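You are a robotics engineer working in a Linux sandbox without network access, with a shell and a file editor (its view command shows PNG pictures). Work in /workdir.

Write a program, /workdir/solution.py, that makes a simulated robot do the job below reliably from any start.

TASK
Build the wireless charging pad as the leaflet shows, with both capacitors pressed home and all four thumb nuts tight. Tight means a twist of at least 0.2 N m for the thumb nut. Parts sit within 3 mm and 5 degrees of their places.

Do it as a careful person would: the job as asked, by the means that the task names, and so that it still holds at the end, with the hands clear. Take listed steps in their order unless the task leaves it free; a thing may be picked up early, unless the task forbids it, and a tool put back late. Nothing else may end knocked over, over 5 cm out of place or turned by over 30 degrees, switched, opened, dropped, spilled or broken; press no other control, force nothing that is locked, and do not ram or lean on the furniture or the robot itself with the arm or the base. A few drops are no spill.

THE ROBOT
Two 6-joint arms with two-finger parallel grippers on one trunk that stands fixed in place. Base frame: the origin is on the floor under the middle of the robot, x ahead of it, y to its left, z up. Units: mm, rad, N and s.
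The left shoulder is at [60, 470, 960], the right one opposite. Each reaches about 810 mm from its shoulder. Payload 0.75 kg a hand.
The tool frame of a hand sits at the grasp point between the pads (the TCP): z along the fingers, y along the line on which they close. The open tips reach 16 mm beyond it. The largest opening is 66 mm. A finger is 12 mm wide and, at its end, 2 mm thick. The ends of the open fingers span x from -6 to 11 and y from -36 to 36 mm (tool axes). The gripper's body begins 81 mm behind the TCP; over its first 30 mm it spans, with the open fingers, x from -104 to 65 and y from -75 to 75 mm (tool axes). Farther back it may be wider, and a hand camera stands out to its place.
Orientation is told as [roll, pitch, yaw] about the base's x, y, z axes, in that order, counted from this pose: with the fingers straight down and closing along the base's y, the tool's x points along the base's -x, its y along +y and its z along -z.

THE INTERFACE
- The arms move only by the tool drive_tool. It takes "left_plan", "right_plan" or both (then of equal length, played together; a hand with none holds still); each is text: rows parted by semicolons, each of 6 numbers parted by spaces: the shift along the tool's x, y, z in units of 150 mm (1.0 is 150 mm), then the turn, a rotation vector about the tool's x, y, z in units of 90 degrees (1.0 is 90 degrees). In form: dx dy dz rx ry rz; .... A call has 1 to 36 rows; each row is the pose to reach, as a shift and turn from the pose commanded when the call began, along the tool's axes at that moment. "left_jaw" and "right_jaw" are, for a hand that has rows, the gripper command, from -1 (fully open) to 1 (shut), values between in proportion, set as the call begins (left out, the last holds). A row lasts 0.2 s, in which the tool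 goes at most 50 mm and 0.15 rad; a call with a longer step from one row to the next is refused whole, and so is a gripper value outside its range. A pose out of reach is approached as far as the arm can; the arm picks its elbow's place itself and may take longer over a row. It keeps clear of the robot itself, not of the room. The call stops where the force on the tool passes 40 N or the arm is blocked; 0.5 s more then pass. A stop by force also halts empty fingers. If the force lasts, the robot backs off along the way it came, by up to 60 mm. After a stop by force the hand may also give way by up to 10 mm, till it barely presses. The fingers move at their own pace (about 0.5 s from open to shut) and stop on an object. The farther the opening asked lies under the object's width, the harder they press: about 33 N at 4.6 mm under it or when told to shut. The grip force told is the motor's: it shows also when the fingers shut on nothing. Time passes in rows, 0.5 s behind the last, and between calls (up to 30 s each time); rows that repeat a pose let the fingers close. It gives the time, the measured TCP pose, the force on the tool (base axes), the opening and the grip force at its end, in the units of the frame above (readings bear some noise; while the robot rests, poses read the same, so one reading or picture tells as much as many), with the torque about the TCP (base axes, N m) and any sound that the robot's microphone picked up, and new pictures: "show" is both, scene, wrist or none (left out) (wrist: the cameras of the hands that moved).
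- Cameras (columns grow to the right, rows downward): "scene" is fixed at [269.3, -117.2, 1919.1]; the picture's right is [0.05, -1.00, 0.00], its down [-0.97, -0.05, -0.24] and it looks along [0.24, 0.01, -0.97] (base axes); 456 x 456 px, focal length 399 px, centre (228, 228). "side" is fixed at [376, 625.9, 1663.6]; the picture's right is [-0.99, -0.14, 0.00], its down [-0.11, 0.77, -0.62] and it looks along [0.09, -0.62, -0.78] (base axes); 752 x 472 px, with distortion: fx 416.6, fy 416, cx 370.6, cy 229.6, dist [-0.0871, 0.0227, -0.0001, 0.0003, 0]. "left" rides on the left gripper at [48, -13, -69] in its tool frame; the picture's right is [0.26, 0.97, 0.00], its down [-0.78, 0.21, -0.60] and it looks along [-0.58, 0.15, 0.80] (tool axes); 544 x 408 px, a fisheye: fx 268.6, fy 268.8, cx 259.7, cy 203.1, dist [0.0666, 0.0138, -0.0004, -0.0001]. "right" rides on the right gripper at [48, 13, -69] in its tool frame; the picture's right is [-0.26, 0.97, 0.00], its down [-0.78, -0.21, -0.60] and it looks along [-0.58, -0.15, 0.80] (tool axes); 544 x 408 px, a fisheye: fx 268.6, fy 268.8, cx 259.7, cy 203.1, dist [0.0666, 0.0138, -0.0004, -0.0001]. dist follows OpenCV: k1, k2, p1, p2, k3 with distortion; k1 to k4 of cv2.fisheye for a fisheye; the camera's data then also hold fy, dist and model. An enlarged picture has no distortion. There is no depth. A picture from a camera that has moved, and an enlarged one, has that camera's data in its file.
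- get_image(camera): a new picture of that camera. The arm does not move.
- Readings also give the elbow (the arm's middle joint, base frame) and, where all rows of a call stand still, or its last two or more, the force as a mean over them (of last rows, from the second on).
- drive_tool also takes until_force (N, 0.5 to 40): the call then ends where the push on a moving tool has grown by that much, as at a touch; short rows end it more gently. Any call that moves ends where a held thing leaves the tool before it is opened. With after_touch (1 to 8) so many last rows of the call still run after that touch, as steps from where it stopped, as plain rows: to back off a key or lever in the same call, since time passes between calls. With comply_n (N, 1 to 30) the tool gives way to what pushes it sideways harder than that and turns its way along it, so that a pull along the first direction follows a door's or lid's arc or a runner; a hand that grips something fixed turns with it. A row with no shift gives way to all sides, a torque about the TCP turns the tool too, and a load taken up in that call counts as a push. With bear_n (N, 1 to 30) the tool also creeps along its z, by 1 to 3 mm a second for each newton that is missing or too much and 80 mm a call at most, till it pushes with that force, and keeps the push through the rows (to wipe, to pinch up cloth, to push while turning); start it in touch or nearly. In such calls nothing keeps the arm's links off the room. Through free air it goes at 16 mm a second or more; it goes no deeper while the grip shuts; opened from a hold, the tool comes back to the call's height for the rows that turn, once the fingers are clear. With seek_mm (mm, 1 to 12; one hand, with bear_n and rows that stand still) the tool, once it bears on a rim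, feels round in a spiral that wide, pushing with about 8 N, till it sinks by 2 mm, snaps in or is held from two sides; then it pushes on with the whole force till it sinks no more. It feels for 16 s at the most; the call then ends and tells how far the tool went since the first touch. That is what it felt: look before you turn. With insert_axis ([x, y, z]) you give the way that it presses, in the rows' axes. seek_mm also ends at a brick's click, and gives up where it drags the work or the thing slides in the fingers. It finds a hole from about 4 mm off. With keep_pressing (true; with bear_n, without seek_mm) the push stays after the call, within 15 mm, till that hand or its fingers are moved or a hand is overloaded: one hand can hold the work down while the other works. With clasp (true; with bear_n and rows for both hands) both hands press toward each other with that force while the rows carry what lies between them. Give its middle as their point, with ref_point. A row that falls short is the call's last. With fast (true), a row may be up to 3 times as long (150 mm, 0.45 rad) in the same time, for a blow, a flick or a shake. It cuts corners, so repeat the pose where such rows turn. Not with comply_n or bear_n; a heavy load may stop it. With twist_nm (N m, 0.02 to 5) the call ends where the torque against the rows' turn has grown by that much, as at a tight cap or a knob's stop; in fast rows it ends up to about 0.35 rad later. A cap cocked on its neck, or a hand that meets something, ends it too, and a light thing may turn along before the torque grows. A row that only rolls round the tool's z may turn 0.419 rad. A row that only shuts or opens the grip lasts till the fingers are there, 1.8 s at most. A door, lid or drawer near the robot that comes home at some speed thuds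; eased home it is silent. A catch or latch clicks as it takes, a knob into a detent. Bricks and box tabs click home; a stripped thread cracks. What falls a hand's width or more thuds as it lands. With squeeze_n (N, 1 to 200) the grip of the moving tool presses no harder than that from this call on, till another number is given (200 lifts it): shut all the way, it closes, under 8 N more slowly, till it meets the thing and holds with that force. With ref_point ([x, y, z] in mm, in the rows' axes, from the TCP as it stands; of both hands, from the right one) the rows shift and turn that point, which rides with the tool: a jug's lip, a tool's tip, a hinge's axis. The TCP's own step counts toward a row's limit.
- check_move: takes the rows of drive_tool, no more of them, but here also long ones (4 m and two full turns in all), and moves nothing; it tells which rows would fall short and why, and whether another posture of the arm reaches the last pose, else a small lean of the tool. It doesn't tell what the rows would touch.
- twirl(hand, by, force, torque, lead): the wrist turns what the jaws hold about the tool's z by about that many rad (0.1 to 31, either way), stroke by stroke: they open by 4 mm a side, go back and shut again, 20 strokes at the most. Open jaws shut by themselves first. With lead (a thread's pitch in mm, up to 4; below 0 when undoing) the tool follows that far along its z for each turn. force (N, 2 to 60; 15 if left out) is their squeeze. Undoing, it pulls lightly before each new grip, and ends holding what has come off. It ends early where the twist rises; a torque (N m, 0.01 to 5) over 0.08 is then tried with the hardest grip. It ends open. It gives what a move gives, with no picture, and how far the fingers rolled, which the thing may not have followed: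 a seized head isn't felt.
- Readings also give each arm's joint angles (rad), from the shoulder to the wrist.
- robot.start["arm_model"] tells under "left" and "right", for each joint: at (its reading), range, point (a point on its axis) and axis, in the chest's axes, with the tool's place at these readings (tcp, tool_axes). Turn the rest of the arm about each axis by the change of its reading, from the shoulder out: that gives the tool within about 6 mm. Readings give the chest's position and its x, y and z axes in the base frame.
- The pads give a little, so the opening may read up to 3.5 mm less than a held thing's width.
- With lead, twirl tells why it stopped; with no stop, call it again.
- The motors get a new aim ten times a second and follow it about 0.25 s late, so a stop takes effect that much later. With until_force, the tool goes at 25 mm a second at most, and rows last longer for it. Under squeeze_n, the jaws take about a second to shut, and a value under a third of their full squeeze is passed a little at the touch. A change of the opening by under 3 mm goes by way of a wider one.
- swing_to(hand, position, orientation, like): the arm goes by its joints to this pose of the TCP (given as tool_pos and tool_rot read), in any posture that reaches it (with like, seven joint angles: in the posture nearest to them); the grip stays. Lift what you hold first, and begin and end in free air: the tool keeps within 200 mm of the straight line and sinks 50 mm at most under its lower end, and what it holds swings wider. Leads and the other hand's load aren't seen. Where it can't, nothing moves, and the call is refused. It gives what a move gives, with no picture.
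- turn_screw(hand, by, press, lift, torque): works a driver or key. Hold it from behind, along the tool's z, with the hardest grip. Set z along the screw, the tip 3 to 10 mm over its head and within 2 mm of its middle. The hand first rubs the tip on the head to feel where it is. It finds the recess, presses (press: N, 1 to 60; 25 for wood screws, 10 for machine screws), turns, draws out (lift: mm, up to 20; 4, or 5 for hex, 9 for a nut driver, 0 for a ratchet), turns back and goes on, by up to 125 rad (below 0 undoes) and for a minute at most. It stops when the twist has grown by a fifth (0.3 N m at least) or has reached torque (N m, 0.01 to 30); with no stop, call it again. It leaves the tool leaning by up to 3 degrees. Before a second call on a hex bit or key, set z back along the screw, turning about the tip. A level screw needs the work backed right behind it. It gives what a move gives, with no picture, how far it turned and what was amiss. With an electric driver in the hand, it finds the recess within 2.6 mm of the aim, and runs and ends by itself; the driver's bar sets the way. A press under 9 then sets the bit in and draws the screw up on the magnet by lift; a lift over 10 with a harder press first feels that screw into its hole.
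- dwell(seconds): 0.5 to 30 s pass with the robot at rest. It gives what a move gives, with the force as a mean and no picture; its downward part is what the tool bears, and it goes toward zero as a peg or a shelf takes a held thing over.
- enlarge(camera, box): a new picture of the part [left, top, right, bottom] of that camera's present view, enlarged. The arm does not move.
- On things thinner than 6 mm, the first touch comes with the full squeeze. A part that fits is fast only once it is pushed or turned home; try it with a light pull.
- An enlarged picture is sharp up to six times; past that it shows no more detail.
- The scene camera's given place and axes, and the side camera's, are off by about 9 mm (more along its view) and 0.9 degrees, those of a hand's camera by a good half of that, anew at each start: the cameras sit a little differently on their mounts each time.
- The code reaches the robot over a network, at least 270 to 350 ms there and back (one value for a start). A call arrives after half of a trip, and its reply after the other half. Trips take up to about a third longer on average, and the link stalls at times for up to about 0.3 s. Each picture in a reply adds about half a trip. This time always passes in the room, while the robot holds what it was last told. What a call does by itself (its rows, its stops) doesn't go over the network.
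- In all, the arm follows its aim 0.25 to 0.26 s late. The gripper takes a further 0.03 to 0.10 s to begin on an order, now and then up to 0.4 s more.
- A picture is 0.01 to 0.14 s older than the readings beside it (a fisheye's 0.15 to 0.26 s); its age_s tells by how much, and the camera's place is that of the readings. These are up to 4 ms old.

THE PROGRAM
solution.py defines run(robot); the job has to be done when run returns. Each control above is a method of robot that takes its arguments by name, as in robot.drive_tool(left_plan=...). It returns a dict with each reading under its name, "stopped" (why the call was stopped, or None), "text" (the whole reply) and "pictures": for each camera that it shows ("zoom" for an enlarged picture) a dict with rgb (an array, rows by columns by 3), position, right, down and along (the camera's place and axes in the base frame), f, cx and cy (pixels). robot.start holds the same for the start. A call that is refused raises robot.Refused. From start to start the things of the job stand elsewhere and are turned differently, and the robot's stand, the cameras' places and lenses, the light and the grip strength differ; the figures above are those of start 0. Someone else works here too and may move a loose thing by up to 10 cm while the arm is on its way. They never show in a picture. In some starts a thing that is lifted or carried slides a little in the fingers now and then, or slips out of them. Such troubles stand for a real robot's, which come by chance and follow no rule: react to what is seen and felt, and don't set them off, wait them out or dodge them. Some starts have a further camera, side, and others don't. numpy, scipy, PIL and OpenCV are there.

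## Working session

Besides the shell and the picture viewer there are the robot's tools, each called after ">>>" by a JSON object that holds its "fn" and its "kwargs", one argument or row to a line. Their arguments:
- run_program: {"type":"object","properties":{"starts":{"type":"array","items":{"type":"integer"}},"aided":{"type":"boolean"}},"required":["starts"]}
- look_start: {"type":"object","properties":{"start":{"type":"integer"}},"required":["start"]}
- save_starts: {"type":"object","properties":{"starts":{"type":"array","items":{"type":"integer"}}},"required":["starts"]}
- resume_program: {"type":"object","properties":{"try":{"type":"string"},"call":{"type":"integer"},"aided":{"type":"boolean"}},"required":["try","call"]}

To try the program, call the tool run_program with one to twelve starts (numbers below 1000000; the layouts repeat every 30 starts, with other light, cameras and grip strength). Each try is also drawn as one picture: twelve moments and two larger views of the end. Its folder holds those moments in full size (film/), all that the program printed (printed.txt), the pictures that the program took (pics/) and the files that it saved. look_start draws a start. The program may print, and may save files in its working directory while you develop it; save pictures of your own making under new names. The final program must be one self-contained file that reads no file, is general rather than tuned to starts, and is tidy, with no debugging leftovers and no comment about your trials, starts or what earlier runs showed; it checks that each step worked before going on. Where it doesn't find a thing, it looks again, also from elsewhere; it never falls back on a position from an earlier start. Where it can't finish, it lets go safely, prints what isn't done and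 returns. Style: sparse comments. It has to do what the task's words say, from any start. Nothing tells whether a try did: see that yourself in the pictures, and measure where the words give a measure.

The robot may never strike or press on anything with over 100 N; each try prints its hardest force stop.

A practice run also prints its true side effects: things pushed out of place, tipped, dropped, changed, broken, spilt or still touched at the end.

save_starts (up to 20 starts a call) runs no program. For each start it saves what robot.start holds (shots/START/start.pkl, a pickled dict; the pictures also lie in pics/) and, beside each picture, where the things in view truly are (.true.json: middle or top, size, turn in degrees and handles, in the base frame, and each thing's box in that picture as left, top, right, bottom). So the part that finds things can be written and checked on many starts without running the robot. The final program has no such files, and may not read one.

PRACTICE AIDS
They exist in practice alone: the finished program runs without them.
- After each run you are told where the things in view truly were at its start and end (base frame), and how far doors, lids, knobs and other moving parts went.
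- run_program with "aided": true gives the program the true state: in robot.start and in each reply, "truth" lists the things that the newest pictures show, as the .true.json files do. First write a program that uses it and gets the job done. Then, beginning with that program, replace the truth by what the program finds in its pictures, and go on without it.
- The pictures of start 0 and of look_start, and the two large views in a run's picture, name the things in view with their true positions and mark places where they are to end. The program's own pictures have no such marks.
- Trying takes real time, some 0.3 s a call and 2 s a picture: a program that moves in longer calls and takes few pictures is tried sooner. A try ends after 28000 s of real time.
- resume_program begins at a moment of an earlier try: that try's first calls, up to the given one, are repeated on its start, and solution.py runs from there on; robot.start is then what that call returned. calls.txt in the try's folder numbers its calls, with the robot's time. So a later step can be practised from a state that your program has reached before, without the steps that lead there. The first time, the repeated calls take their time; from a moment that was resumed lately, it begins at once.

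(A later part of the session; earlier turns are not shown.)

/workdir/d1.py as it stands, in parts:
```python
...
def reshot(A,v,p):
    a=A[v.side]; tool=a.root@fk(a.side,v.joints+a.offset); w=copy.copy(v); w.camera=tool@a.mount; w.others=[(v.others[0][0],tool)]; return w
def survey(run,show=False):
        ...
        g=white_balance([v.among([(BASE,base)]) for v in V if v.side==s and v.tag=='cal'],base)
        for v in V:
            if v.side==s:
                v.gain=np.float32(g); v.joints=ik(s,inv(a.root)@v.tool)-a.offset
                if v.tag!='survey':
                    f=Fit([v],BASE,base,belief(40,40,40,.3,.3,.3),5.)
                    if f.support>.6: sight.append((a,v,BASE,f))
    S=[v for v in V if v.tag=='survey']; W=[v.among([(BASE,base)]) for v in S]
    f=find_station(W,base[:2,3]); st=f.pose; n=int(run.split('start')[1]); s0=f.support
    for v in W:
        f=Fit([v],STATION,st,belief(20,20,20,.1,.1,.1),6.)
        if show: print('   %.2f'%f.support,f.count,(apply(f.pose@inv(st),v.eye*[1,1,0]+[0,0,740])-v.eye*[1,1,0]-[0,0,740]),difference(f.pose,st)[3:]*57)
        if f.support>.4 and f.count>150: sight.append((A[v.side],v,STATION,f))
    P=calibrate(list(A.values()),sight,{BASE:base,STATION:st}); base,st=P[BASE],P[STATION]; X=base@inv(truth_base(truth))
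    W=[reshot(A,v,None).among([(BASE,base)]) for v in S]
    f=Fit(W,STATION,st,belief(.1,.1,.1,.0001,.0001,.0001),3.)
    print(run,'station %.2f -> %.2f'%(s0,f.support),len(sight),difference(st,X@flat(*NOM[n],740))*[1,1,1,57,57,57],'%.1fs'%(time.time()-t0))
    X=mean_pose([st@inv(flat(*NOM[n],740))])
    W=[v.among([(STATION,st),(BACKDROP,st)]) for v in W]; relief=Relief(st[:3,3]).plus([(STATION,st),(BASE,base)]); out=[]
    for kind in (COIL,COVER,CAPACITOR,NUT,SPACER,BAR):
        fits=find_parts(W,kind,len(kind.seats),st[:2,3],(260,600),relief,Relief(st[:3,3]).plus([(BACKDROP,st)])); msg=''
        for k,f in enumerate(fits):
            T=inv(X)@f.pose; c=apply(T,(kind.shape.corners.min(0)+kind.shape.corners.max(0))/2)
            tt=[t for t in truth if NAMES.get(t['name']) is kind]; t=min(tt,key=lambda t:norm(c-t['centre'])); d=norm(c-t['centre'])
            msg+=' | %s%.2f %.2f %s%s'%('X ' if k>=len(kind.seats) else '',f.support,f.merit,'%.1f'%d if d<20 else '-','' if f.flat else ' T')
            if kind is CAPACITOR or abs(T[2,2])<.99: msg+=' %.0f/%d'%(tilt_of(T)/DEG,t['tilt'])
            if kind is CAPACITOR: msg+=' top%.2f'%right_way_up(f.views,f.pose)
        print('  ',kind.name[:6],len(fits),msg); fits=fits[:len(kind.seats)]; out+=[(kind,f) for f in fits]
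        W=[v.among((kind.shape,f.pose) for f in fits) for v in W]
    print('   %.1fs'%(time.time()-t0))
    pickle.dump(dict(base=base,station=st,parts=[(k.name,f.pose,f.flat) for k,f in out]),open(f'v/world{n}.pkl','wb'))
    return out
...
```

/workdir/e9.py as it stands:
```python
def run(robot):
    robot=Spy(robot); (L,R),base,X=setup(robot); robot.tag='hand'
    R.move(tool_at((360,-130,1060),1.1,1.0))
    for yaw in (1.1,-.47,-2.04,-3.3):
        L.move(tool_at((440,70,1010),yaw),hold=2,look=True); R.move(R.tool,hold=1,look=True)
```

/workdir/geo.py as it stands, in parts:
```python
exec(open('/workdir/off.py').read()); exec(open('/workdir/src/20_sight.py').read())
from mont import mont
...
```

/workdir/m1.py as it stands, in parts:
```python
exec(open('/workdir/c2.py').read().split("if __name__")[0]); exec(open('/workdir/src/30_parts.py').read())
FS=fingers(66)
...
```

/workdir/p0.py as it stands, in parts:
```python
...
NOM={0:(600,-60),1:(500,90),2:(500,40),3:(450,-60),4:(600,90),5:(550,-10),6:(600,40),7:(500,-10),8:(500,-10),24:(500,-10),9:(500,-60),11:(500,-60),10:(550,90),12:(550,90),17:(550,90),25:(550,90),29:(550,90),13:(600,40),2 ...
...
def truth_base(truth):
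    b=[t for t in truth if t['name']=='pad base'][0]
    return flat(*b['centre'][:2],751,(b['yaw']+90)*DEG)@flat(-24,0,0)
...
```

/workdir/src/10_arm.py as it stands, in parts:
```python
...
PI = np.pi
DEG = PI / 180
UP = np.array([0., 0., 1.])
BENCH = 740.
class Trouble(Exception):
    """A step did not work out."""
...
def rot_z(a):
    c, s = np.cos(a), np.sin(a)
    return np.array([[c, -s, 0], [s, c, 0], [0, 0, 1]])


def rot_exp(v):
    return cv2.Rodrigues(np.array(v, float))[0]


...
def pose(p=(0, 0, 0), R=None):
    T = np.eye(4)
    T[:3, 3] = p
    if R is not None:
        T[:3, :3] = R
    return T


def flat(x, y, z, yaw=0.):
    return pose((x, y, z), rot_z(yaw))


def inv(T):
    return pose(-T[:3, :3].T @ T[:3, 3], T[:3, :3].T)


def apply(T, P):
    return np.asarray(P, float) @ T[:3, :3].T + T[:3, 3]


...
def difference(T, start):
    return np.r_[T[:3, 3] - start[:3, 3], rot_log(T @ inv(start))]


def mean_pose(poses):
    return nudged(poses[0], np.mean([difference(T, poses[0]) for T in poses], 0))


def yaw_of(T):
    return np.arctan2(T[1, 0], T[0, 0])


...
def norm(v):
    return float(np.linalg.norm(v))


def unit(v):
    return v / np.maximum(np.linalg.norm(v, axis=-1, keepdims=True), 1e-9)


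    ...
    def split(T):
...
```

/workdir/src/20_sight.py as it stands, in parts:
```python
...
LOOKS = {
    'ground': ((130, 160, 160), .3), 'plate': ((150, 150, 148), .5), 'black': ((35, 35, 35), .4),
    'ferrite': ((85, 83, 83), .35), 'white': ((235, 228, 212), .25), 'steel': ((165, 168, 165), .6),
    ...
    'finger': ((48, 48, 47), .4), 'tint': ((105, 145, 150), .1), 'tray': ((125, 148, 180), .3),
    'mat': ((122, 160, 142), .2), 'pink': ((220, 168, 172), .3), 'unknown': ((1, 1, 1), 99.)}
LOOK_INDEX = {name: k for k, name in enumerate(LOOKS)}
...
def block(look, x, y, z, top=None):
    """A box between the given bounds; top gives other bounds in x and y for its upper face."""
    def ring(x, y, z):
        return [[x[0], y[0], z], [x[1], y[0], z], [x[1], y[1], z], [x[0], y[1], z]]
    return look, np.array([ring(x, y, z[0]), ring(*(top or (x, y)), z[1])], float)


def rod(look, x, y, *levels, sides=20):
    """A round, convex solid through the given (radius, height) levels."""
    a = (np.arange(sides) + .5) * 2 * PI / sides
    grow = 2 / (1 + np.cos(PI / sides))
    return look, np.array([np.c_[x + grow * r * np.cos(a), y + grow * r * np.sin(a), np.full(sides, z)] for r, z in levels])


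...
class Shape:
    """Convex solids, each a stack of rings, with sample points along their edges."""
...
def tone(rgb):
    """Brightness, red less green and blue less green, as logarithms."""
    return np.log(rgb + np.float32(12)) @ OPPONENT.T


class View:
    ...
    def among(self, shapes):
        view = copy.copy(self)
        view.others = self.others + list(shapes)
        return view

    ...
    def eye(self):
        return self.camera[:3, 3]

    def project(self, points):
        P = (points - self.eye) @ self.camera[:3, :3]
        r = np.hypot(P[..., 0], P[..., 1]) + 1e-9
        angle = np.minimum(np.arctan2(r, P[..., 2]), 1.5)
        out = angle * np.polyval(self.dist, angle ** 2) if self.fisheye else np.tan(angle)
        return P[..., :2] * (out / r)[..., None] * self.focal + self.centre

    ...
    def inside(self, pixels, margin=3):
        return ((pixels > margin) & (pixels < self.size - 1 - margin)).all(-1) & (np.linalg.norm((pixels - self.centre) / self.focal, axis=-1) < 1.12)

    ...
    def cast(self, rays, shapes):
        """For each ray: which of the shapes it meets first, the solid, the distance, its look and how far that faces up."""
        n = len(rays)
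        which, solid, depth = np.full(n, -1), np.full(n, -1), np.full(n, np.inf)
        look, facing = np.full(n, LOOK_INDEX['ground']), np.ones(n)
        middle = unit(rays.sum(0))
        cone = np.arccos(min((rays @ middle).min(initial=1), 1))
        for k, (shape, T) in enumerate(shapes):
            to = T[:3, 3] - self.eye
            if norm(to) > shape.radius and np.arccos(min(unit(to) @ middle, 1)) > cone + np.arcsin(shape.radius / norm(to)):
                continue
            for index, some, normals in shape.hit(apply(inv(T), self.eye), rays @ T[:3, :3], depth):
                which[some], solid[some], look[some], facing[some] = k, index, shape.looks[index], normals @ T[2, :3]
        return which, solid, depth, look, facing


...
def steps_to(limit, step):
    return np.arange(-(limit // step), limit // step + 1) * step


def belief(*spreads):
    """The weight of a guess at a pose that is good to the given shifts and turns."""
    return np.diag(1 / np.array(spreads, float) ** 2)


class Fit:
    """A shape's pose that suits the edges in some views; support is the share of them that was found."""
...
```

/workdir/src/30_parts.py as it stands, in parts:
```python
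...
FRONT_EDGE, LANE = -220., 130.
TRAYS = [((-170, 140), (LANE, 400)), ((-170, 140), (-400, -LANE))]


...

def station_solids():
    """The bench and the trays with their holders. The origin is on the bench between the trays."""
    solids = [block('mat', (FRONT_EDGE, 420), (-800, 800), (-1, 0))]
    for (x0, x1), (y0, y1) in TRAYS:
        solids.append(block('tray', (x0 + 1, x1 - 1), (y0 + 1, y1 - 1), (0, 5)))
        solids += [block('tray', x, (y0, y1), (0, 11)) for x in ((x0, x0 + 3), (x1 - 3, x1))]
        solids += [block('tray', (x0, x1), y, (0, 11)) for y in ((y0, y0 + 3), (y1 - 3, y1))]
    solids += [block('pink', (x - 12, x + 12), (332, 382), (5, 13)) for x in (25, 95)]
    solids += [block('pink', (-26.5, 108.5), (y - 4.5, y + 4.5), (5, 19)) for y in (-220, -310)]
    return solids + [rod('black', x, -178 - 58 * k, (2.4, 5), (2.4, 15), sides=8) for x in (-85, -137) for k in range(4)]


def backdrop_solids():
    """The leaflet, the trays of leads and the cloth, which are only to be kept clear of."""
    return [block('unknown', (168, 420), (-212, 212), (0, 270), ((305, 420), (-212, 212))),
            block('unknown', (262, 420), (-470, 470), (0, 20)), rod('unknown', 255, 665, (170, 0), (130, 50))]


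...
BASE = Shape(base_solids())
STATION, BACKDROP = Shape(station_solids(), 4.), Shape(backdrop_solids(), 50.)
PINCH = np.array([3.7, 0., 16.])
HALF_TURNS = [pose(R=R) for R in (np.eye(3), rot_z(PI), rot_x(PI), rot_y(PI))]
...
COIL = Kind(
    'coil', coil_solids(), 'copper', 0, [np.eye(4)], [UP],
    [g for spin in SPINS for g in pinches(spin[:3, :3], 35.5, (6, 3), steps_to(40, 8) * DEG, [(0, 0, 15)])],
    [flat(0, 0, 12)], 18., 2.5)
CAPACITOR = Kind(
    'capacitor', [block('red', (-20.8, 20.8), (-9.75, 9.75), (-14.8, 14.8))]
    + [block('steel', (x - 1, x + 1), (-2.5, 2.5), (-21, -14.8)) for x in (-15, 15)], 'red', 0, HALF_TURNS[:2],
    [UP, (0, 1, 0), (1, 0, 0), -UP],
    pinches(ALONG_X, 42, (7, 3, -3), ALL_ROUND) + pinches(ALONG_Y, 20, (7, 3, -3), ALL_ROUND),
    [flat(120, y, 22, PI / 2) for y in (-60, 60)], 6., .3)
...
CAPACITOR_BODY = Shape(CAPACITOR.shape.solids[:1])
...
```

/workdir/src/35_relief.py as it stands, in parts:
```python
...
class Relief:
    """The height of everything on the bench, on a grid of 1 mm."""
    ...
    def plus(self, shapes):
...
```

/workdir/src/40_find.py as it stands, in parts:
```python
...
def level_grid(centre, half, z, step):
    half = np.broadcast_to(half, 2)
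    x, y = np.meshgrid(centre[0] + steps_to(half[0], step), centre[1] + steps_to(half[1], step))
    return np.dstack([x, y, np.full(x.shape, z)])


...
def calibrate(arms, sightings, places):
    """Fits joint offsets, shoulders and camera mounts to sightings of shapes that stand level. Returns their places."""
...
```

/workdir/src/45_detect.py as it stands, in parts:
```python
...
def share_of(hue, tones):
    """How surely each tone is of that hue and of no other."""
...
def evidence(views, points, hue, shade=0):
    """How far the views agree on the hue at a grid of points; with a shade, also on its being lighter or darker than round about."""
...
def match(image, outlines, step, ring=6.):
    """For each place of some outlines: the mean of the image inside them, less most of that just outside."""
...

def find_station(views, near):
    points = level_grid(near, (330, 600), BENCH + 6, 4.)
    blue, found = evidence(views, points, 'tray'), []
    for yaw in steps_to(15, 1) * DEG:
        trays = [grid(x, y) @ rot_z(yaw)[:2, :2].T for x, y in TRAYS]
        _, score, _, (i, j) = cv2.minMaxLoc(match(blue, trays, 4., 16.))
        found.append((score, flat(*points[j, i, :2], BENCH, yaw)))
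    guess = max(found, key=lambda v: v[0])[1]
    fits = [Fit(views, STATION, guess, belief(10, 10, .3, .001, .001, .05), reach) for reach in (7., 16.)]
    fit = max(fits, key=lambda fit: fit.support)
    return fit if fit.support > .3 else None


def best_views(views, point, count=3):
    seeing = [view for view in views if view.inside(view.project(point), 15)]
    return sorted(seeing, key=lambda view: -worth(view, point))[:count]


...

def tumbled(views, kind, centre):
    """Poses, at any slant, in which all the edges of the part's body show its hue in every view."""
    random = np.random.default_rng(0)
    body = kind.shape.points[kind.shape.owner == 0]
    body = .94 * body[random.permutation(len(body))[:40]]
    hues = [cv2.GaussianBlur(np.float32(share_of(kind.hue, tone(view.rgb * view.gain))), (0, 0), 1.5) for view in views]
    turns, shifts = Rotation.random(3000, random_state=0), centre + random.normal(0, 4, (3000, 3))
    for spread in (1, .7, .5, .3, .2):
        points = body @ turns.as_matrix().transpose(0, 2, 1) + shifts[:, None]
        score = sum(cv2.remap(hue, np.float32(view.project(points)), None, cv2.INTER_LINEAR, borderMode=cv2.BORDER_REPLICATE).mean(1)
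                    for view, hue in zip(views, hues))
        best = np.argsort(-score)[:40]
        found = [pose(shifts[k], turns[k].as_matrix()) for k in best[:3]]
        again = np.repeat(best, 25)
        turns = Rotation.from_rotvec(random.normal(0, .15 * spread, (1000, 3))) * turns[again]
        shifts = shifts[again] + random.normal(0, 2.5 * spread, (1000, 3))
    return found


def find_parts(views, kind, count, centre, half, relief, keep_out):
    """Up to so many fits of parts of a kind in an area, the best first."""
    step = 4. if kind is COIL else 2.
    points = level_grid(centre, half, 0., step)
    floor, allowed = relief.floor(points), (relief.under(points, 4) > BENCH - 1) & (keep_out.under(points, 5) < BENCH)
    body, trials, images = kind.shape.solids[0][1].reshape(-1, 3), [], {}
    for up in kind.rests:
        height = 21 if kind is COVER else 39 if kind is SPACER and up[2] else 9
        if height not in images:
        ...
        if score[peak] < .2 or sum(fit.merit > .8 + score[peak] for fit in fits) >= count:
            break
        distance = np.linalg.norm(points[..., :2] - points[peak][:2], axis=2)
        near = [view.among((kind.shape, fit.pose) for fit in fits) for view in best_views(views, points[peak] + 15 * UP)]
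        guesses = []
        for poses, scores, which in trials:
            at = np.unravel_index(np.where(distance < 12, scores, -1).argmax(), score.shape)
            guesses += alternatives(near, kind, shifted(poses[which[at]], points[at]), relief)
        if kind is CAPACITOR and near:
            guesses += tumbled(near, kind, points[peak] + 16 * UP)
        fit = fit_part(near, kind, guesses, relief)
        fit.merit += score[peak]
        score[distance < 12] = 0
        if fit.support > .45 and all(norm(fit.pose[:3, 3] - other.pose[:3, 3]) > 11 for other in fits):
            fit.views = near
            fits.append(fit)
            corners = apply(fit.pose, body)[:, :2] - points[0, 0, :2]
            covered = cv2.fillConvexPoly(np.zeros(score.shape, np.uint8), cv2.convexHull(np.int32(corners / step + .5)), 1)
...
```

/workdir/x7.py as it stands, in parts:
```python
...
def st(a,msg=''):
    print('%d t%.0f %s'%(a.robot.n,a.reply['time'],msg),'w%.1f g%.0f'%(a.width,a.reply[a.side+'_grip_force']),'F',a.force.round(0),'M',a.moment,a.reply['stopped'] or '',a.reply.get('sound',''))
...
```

View /workdir/v/a.png

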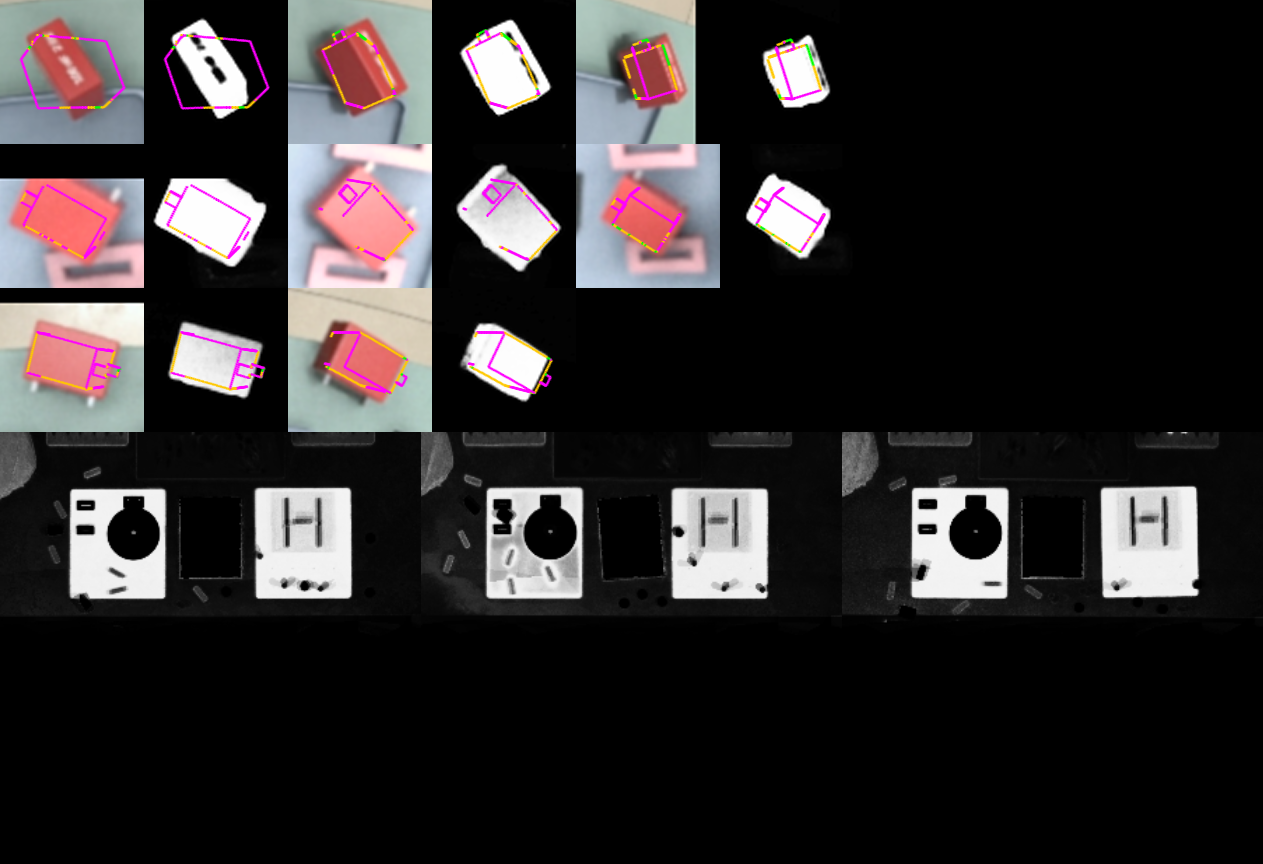

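```bash
cd /workdir && export OMP_NUM_THREADS=1 && python3 - <<'EOF'
s=open('src/45_detect.py').read()
a=s.index('def tumbled'); b=s.index('def find_parts')
s=s[:a]+'''def tumbled(views, centre):
    """Poses, at any slant, in which a capacitor's body touches the planes that graze its red patch in each view."""
    normals, offsets = [], []
    for view in views:
        count, patches = cv2.connectedComponents(np.uint8(share_of('red', tone(view.rgb * view.gain)) > .6))
        hits = cv2.remap(np.float32(patches), np.float32(view.project(level_grid(centre, 10, centre[2], 2))), None, cv2.INTER_NEAREST)
        if hits.any():
            pixels = np.argwhere(patches == np.bincount(np.int32(hits[hits > 0])).argmax())[:, ::-1]
            rays, sight = view.rays(pixels), unit(centre - view.eye)
            for angle in np.arange(16) * PI / 8:
                out = rot_exp(sight * angle) @ unit(np.cross(sight, view.camera[:3, 0]))
                slopes = (rays @ out) / (rays @ sight)
                if view.inside(pixels[slopes.argmax()]):
                    normals.append(unit(out - slopes.max() * sight))
                    offsets.append(normals[-1] @ view.eye)
    if len(normals) < 12:
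        return []
    normals, turns = np.array(normals), Rotation.random(6000, random_state=0).as_matrix()
    gaps = np.array(offsets) - normals @ centre - np.abs(normals @ turns) @ CAPACITOR_BODY.corners.max(0)
    shifts = gaps @ normals @ np.linalg.inv(normals.T @ normals + .01 * np.eye(3))
    misfit, found = np.minimum(np.abs(gaps - shifts @ normals.T), 4).sum(1), []
    for k in np.argsort(misfit)[:30]:
        if len(found) < 3 and all(np.abs(np.diag(turns[k].T @ T[:3, :3])).min() < .92 for T in found):
            found.append(pose(centre + shifts[k], turns[k]))
    return found


'''+s[b:]
s=s.replace("""        if kind is CAPACITOR and near:
            guesses += tumbled(near, kind, points[peak] + 16 * UP)""","""        if kind is CAPACITOR:
            guesses += tumbled(near, points[peak] + 16 * UP)""")
a=s.index('def find_station'); b=s.index('def best_views')
s=s[:a]+'''def find_fixtures(views, near):
    """The places of the two trays and of the bench."""
    points = level_grid(near, (330, 600), BENCH + 6, 4.)
    blue, found = evidence(views, points, 'tray'), []
    outlines = [tray.solids[0][1][0, :, :2] for tray in TRAYS]
    for yaw in steps_to(15, 1) * DEG:
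        _, score, _, (i, j) = cv2.minMaxLoc(match(blue, [outline @ rot_z(yaw)[:2, :2].T for outline in outlines], 4., 16.))
        found.append((score, flat(*points[j, i, :2], BENCH, yaw)))
    middle, places = max(found, key=lambda v: v[0])[1], {}
    views = [view.among([(TABLE, middle)]) for view in views]
    for tray, outline in zip(TRAYS, outlines):
        centre, found = outline.mean(0), []
        for yaw in yaw_of(middle) + steps_to(12, 1.5) * DEG:
            scores = match(blue, [(outline - centre) @ rot_z(yaw)[:2, :2].T], 4., 16.)
            scores[np.linalg.norm(points - apply(middle, np.r_[centre, 0]), axis=2) > 110] = 0
            _, score, _, (i, j) = cv2.minMaxLoc(scores)
            found.append((score, flat(*points[j, i, :2], BENCH, yaw) @ flat(*-centre, 0)))
        guess = max(found, key=lambda v: v[0])[1]
        fits = [Fit(views, tray, guess, belief(30, 30, .3, .001, .001, .08), reach) for reach in (7., 14.)]
        fit = max(fits, key=lambda fit: fit.support)
        if fit.support < .3:
            raise Trouble('a tray was not found')
        places[tray] = fit.pose
    return places, middle


'''+s[b:]
open('src/45_detect.py','w').write(s)

s=open('src/30_parts.py').read()
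a=s.index('def station_solids'); b=s.index('def backdrop_solids')
s=s[:a]+'''def tray_solids(y0, y1):
    """The trays, the bench and the backdrop have their origin on the bench, midway between the trays."""
    return ([block('tray', (-169, 139), (y0 + 1, y1 - 1), (0, 5))]
            + [block('tray', x, (y0, y1), (0, 11)) for x in ((-170, -167), (137, 140))]
            + [block('tray', (-170, 140), y, (0, 11)) for y in ((y0, y0 + 3), (y1 - 3, y1))])


'''+s[b:]
s=s.replace("TRAYS = [((-170, 140), (LANE, 400)), ((-170, 140), (-400, -LANE))]\n","")
s=s.replace("STATION, BACKDROP = Shape(station_solids(), 4.), Shape(backdrop_solids(), 50.)\n",
'''TRAYS = [Shape(tray_solids(LANE, 400) + [block('pink', (x - 12, x + 12), (332, 382), (5, 13)) for x in (25, 95)], 3.),
         Shape(tray_solids(-400, -LANE) + [block('pink', (-26.5, 108.5), (y - 4.5, y + 4.5), (5, 19)) for y in (-220, -310)]
               + [rod('black', x, -178 - 58 * k, (2.4, 5), (2.4, 15), sides=8) for x in (-85, -137) for k in range(4)], 3.)]
TABLE = Shape([block('mat', (FRONT_EDGE, 420), (-800, 800), (-1, 0))], .5)
BACKDROP = Shape(backdrop_solids(), 50.)
''')
open('src/30_parts.py','w').write(s)
s=open('src/20_sight.py').read()
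s=s.replace("'ground': ((130, 160, 160), .3),","'beyond': ((190, 175, 155), .9),").replace("LOOK_INDEX['ground']","LOOK_INDEX['beyond']")
open('src/20_sight.py','w').write(s)
EOF
grep -n "ground" src/*.py
```

```text
src/45_detect.py:103:    ground = relief.under(feet.mean(0) + np.linspace(0, .9, 12)[:, None, None] * (feet - feet.mean(0)))
src/45_detect.py:104:    drops = np.array([np.median(ground), ground.max()]) - feet[:, 2].min()
```

```bash
cd /workdir && export OMP_NUM_THREADS=1 && python3 - <<'EOF'
s=open('src/20_sight.py').read()
s=s.replace("'beyond': ((190, 175, 155), .9),","'ground': ((130, 160, 160), .3),").replace("LOOK_INDEX['beyond']","LOOK_INDEX['ground']")
s=s.replace("'pink': ((220, 168, 172), .3), 'unknown'","'pink': ((220, 168, 172), .3), 'floor': ((205, 190, 165), .7),\n    'unknown'")
open('src/20_sight.py','w').write(s)
s=open('src/30_parts.py').read()
s=s.replace("BACKDROP = Shape(","FLOOR = Shape([block('floor', (-2000, 0), (-2000, 2000), (-101, -100))], 50.)\nBACKDROP = Shape(")
open('src/30_parts.py','w').write(s)
s=open('src/45_detect.py').read()
s=s.replace("""    return places, middle
""","""    middle = mean_pose(list(places.values()))
    views = [view.among(list(places.items()) + [(FLOOR, middle), (BACKDROP, middle)]) for view in bare]
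    edge = Fit(views, TABLE, middle, belief(15, .1, .1, .0001, .0001, .02), 10.)
    return {TABLE: edge.pose if edge.support > .3 else middle, FLOOR: middle, **places}
""").replace("    views = [view.among([(TABLE, middle)]) for view in views]\n","    bare, views = views, [view.among([(TABLE, middle)]) for view in views]\n")
s=s.replace("    return {TABLE: edge","    print('edge',edge.support,edge.count)\n    return {TABLE: edge")
open('src/45_detect.py','w').write(s)
s=open('d1.py').read()
a=s.index("    f=find_station"); b=s.index("    for kind in (COIL")
s=s[:a]+'''    F=find_fixtures(W,base[:2,3]); n=int(run.split('start')[1])
    for v in W:
        tr=max(TRAYS,key=lambda t:-norm(apply(F[t],t.balls[0,:3])-v.eye))
        f=Fit([v.among([(TABLE,F[TABLE])])],tr,F[tr],belief(20,20,20,.1,.1,.1),6.)
        if f.support>.4 and f.count>120: sight.append((A[v.side],v,tr,f))
    P=calibrate(list(A.values()),sight,{BASE:base,**{t:F[t] for t in TRAYS}}); base=P.pop(BASE); F.update(P); X=base@inv(truth_base(truth))
    W=[reshot(A,v,None).among([(BASE,base)]) for v in S]; st=F[TABLE]
    print(run,len(sight),*[difference(F[t],X@flat(*NOM[n],740))[[0,1,5]]*[1,1,57] for t in TRAYS+[TABLE]],'%.1fs'%(time.time()-t0))
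    W=[v.among(list(F.items())+[(BACKDROP,st)]) for v in W]; relief=Relief(st[:3,3]).plus(list(F.items())+[(BASE,base)]); out=[]
'''+s[b:]
s=s.replace("station=st,","fixtures=[F[t] for t in [TABLE]+TRAYS],")
open('d1.py','w').write(s)
EOF
(python3 d1.py 0 6 9 11 13 15 > v/o1.txt &  python3 d1.py 16 22 24 25 26 28 > v/o2.txt; wait); cat v/o1.txt v/o2.txt | grep -e start -e capa -e edge| cut -c1-150; grep -A6 start6 v/o1.txt
```

```text
edge 0.31887931549130827 777
010_start0 28 [-0.39  0.39 -0.12] [ 0.27 -0.01  0.08] [ 0.26 -0.14 -0.01] 3.0s
   capaci 2  | 0.88 1.60 1.6 0/2 top0.09 | 0.80 1.48 1.0 0/0 top0.12
edge 0.3312514496417859 803
010_start6 28 [-0.21  0.19  0.06] [  0.47 -11.58   1.77] [ 0.9  -5.93  0.09] 3.3s
   capaci 2  | 0.89 1.66 1.1 0/0 top0.15 | 0.78 1.51 1.1 90/90 top0.01
edge 0.4344033614956131 1021
010_start9 26 [-1.15 -0.11  0.17] [-0.44 -0.86  0.18] [-0.57  0.5   0.26] 3.2s
   capaci 2  | 0.81 1.54 1.6 90/90 top0.37 | 0.74 1.48 3.5 0/0 top0.08
edge 0.4002361583978714 898
010_start11 28 [-0.36 -0.04  0.11] [ 0.73 -0.09  0.19] [-1.52 -0.47  0.15] 3.0s
   capaci 2  | 0.83 1.66 1.3 90/90 top0.06 | 0.86 1.55 1.5 T 16/16 top0.08
edge 0.47828742771959615 997
010_start13 28 [-0.38  0.61 -0.01] [-0.26 -0.72  0.08] [-0.46  0.38  0.08] 2.9s
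   capaci 2  | 0.84 1.60 0.8 T 4/3 top0.14 | 0.66 1.36 2.2 T 75/75 top0.16
edge 0.30872381330814735 648
010_start15 28 [0.55 0.19 0.22] [ 0.67 -0.41  0.23] [0.27 0.24 0.34] 3.1s
   capaci 2  | 0.76 1.59 6.6 90/90 top0.01 | 0.83 1.51 2.7 0/0 top0.07
edge 0.4050960309474736 841
010_start16 28 [-1.44  0.7  -0.08] [ 0.16 -0.24  0.04] [-0.66  0.2   0.14] 3.0s
   capaci 2  | 0.85 1.47 1.9 0/3 top0.04 | 0.73 1.43 2.4 0/2 top0.14
edge 0.37339662072634455 769
010_start22 28 [-0.5   0.49 -0.5 ] [ 0.11 -0.24 -0.31] [-0.07  0.79 -0.34] 2.8s
   capaci 2  | 0.79 1.57 2.6 90/90 top0.13 | 0.83 1.57 2.5 90/90 top0.31
edge 0.3935021925901915 626
010_start24 28 [-1.15 -0.18  0.3 ] [-0.67 -0.71  0.46] [-0.78 -0.11  0.45] 2.6s
   capaci 2  | 0.95 1.69 4.2 0/0 top0.05 | 0.87 1.34 2.9 T 10/11 top0.04
edge 0.31107573867951155 760
010_start25 28 [-0.4   0.64 -0.1 ] [ 0.05 -0.31  0.05] [-1.19  0.51 -0.02] 2.8s
   capaci 2  | 0.96 1.67 0.5 0/0 top0.08 | 0.71 1.38 6.8 T 147/33 top-0.08
edge 0.2874075920458399 730
010_start26 28 [ 1.46 -0.41 -0.38] [-0.3  -0.28 -0.33] [-0.6   0.21 -0.47] 3.0s
   capaci 2  | 0.65 1.33 3.8 0/0 top0.14 | 0.54 1.08 3.4 T 91/81 top0.11
edge 0.29602437729283687 756
010_start28 28 [ 0.09  0.79 -0.16] [ 0.29 -0.27 -0.  ] [-0.61  0.4  -0.18] 2.9s
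   capaci 2  | 0.69 1.39 0.3 0/0 top0.08 | 0.58 1.16 1.1 T 62/65 top0.00
010_start6 28 [-0.21  0.19  0.06] [  0.47 -11.58   1.77] [ 0.9  -5.93  0.09] 3.3s
   coil 1  | 0.83 1.60 0.9
   cover 1  | 0.74 1.38 1.7
   capaci 2  | 0.89 1.66 1.1 0/0 top0.15 | 0.78 1.51 1.1 90/90 top0.01
   thumb  4  | 0.75 1.72 - | 0.75 1.67 0.5 | 0.64 1.52 - | 0.61 1.37 -
   spacer 4  | 0.93 1.59 1.9 | 0.91 1.55 0.9 | 0.92 1.55 1.3 | 0.84 1.48 0.7
   ferrit 6  | 0.93 1.52 1.1 | 0.84 1.51 0.3 | 0.85 1.51 2.2 | 0.89 1.50 0.2 | 0.81 1.49 1.3 | 0.84 1.48 0.8
```

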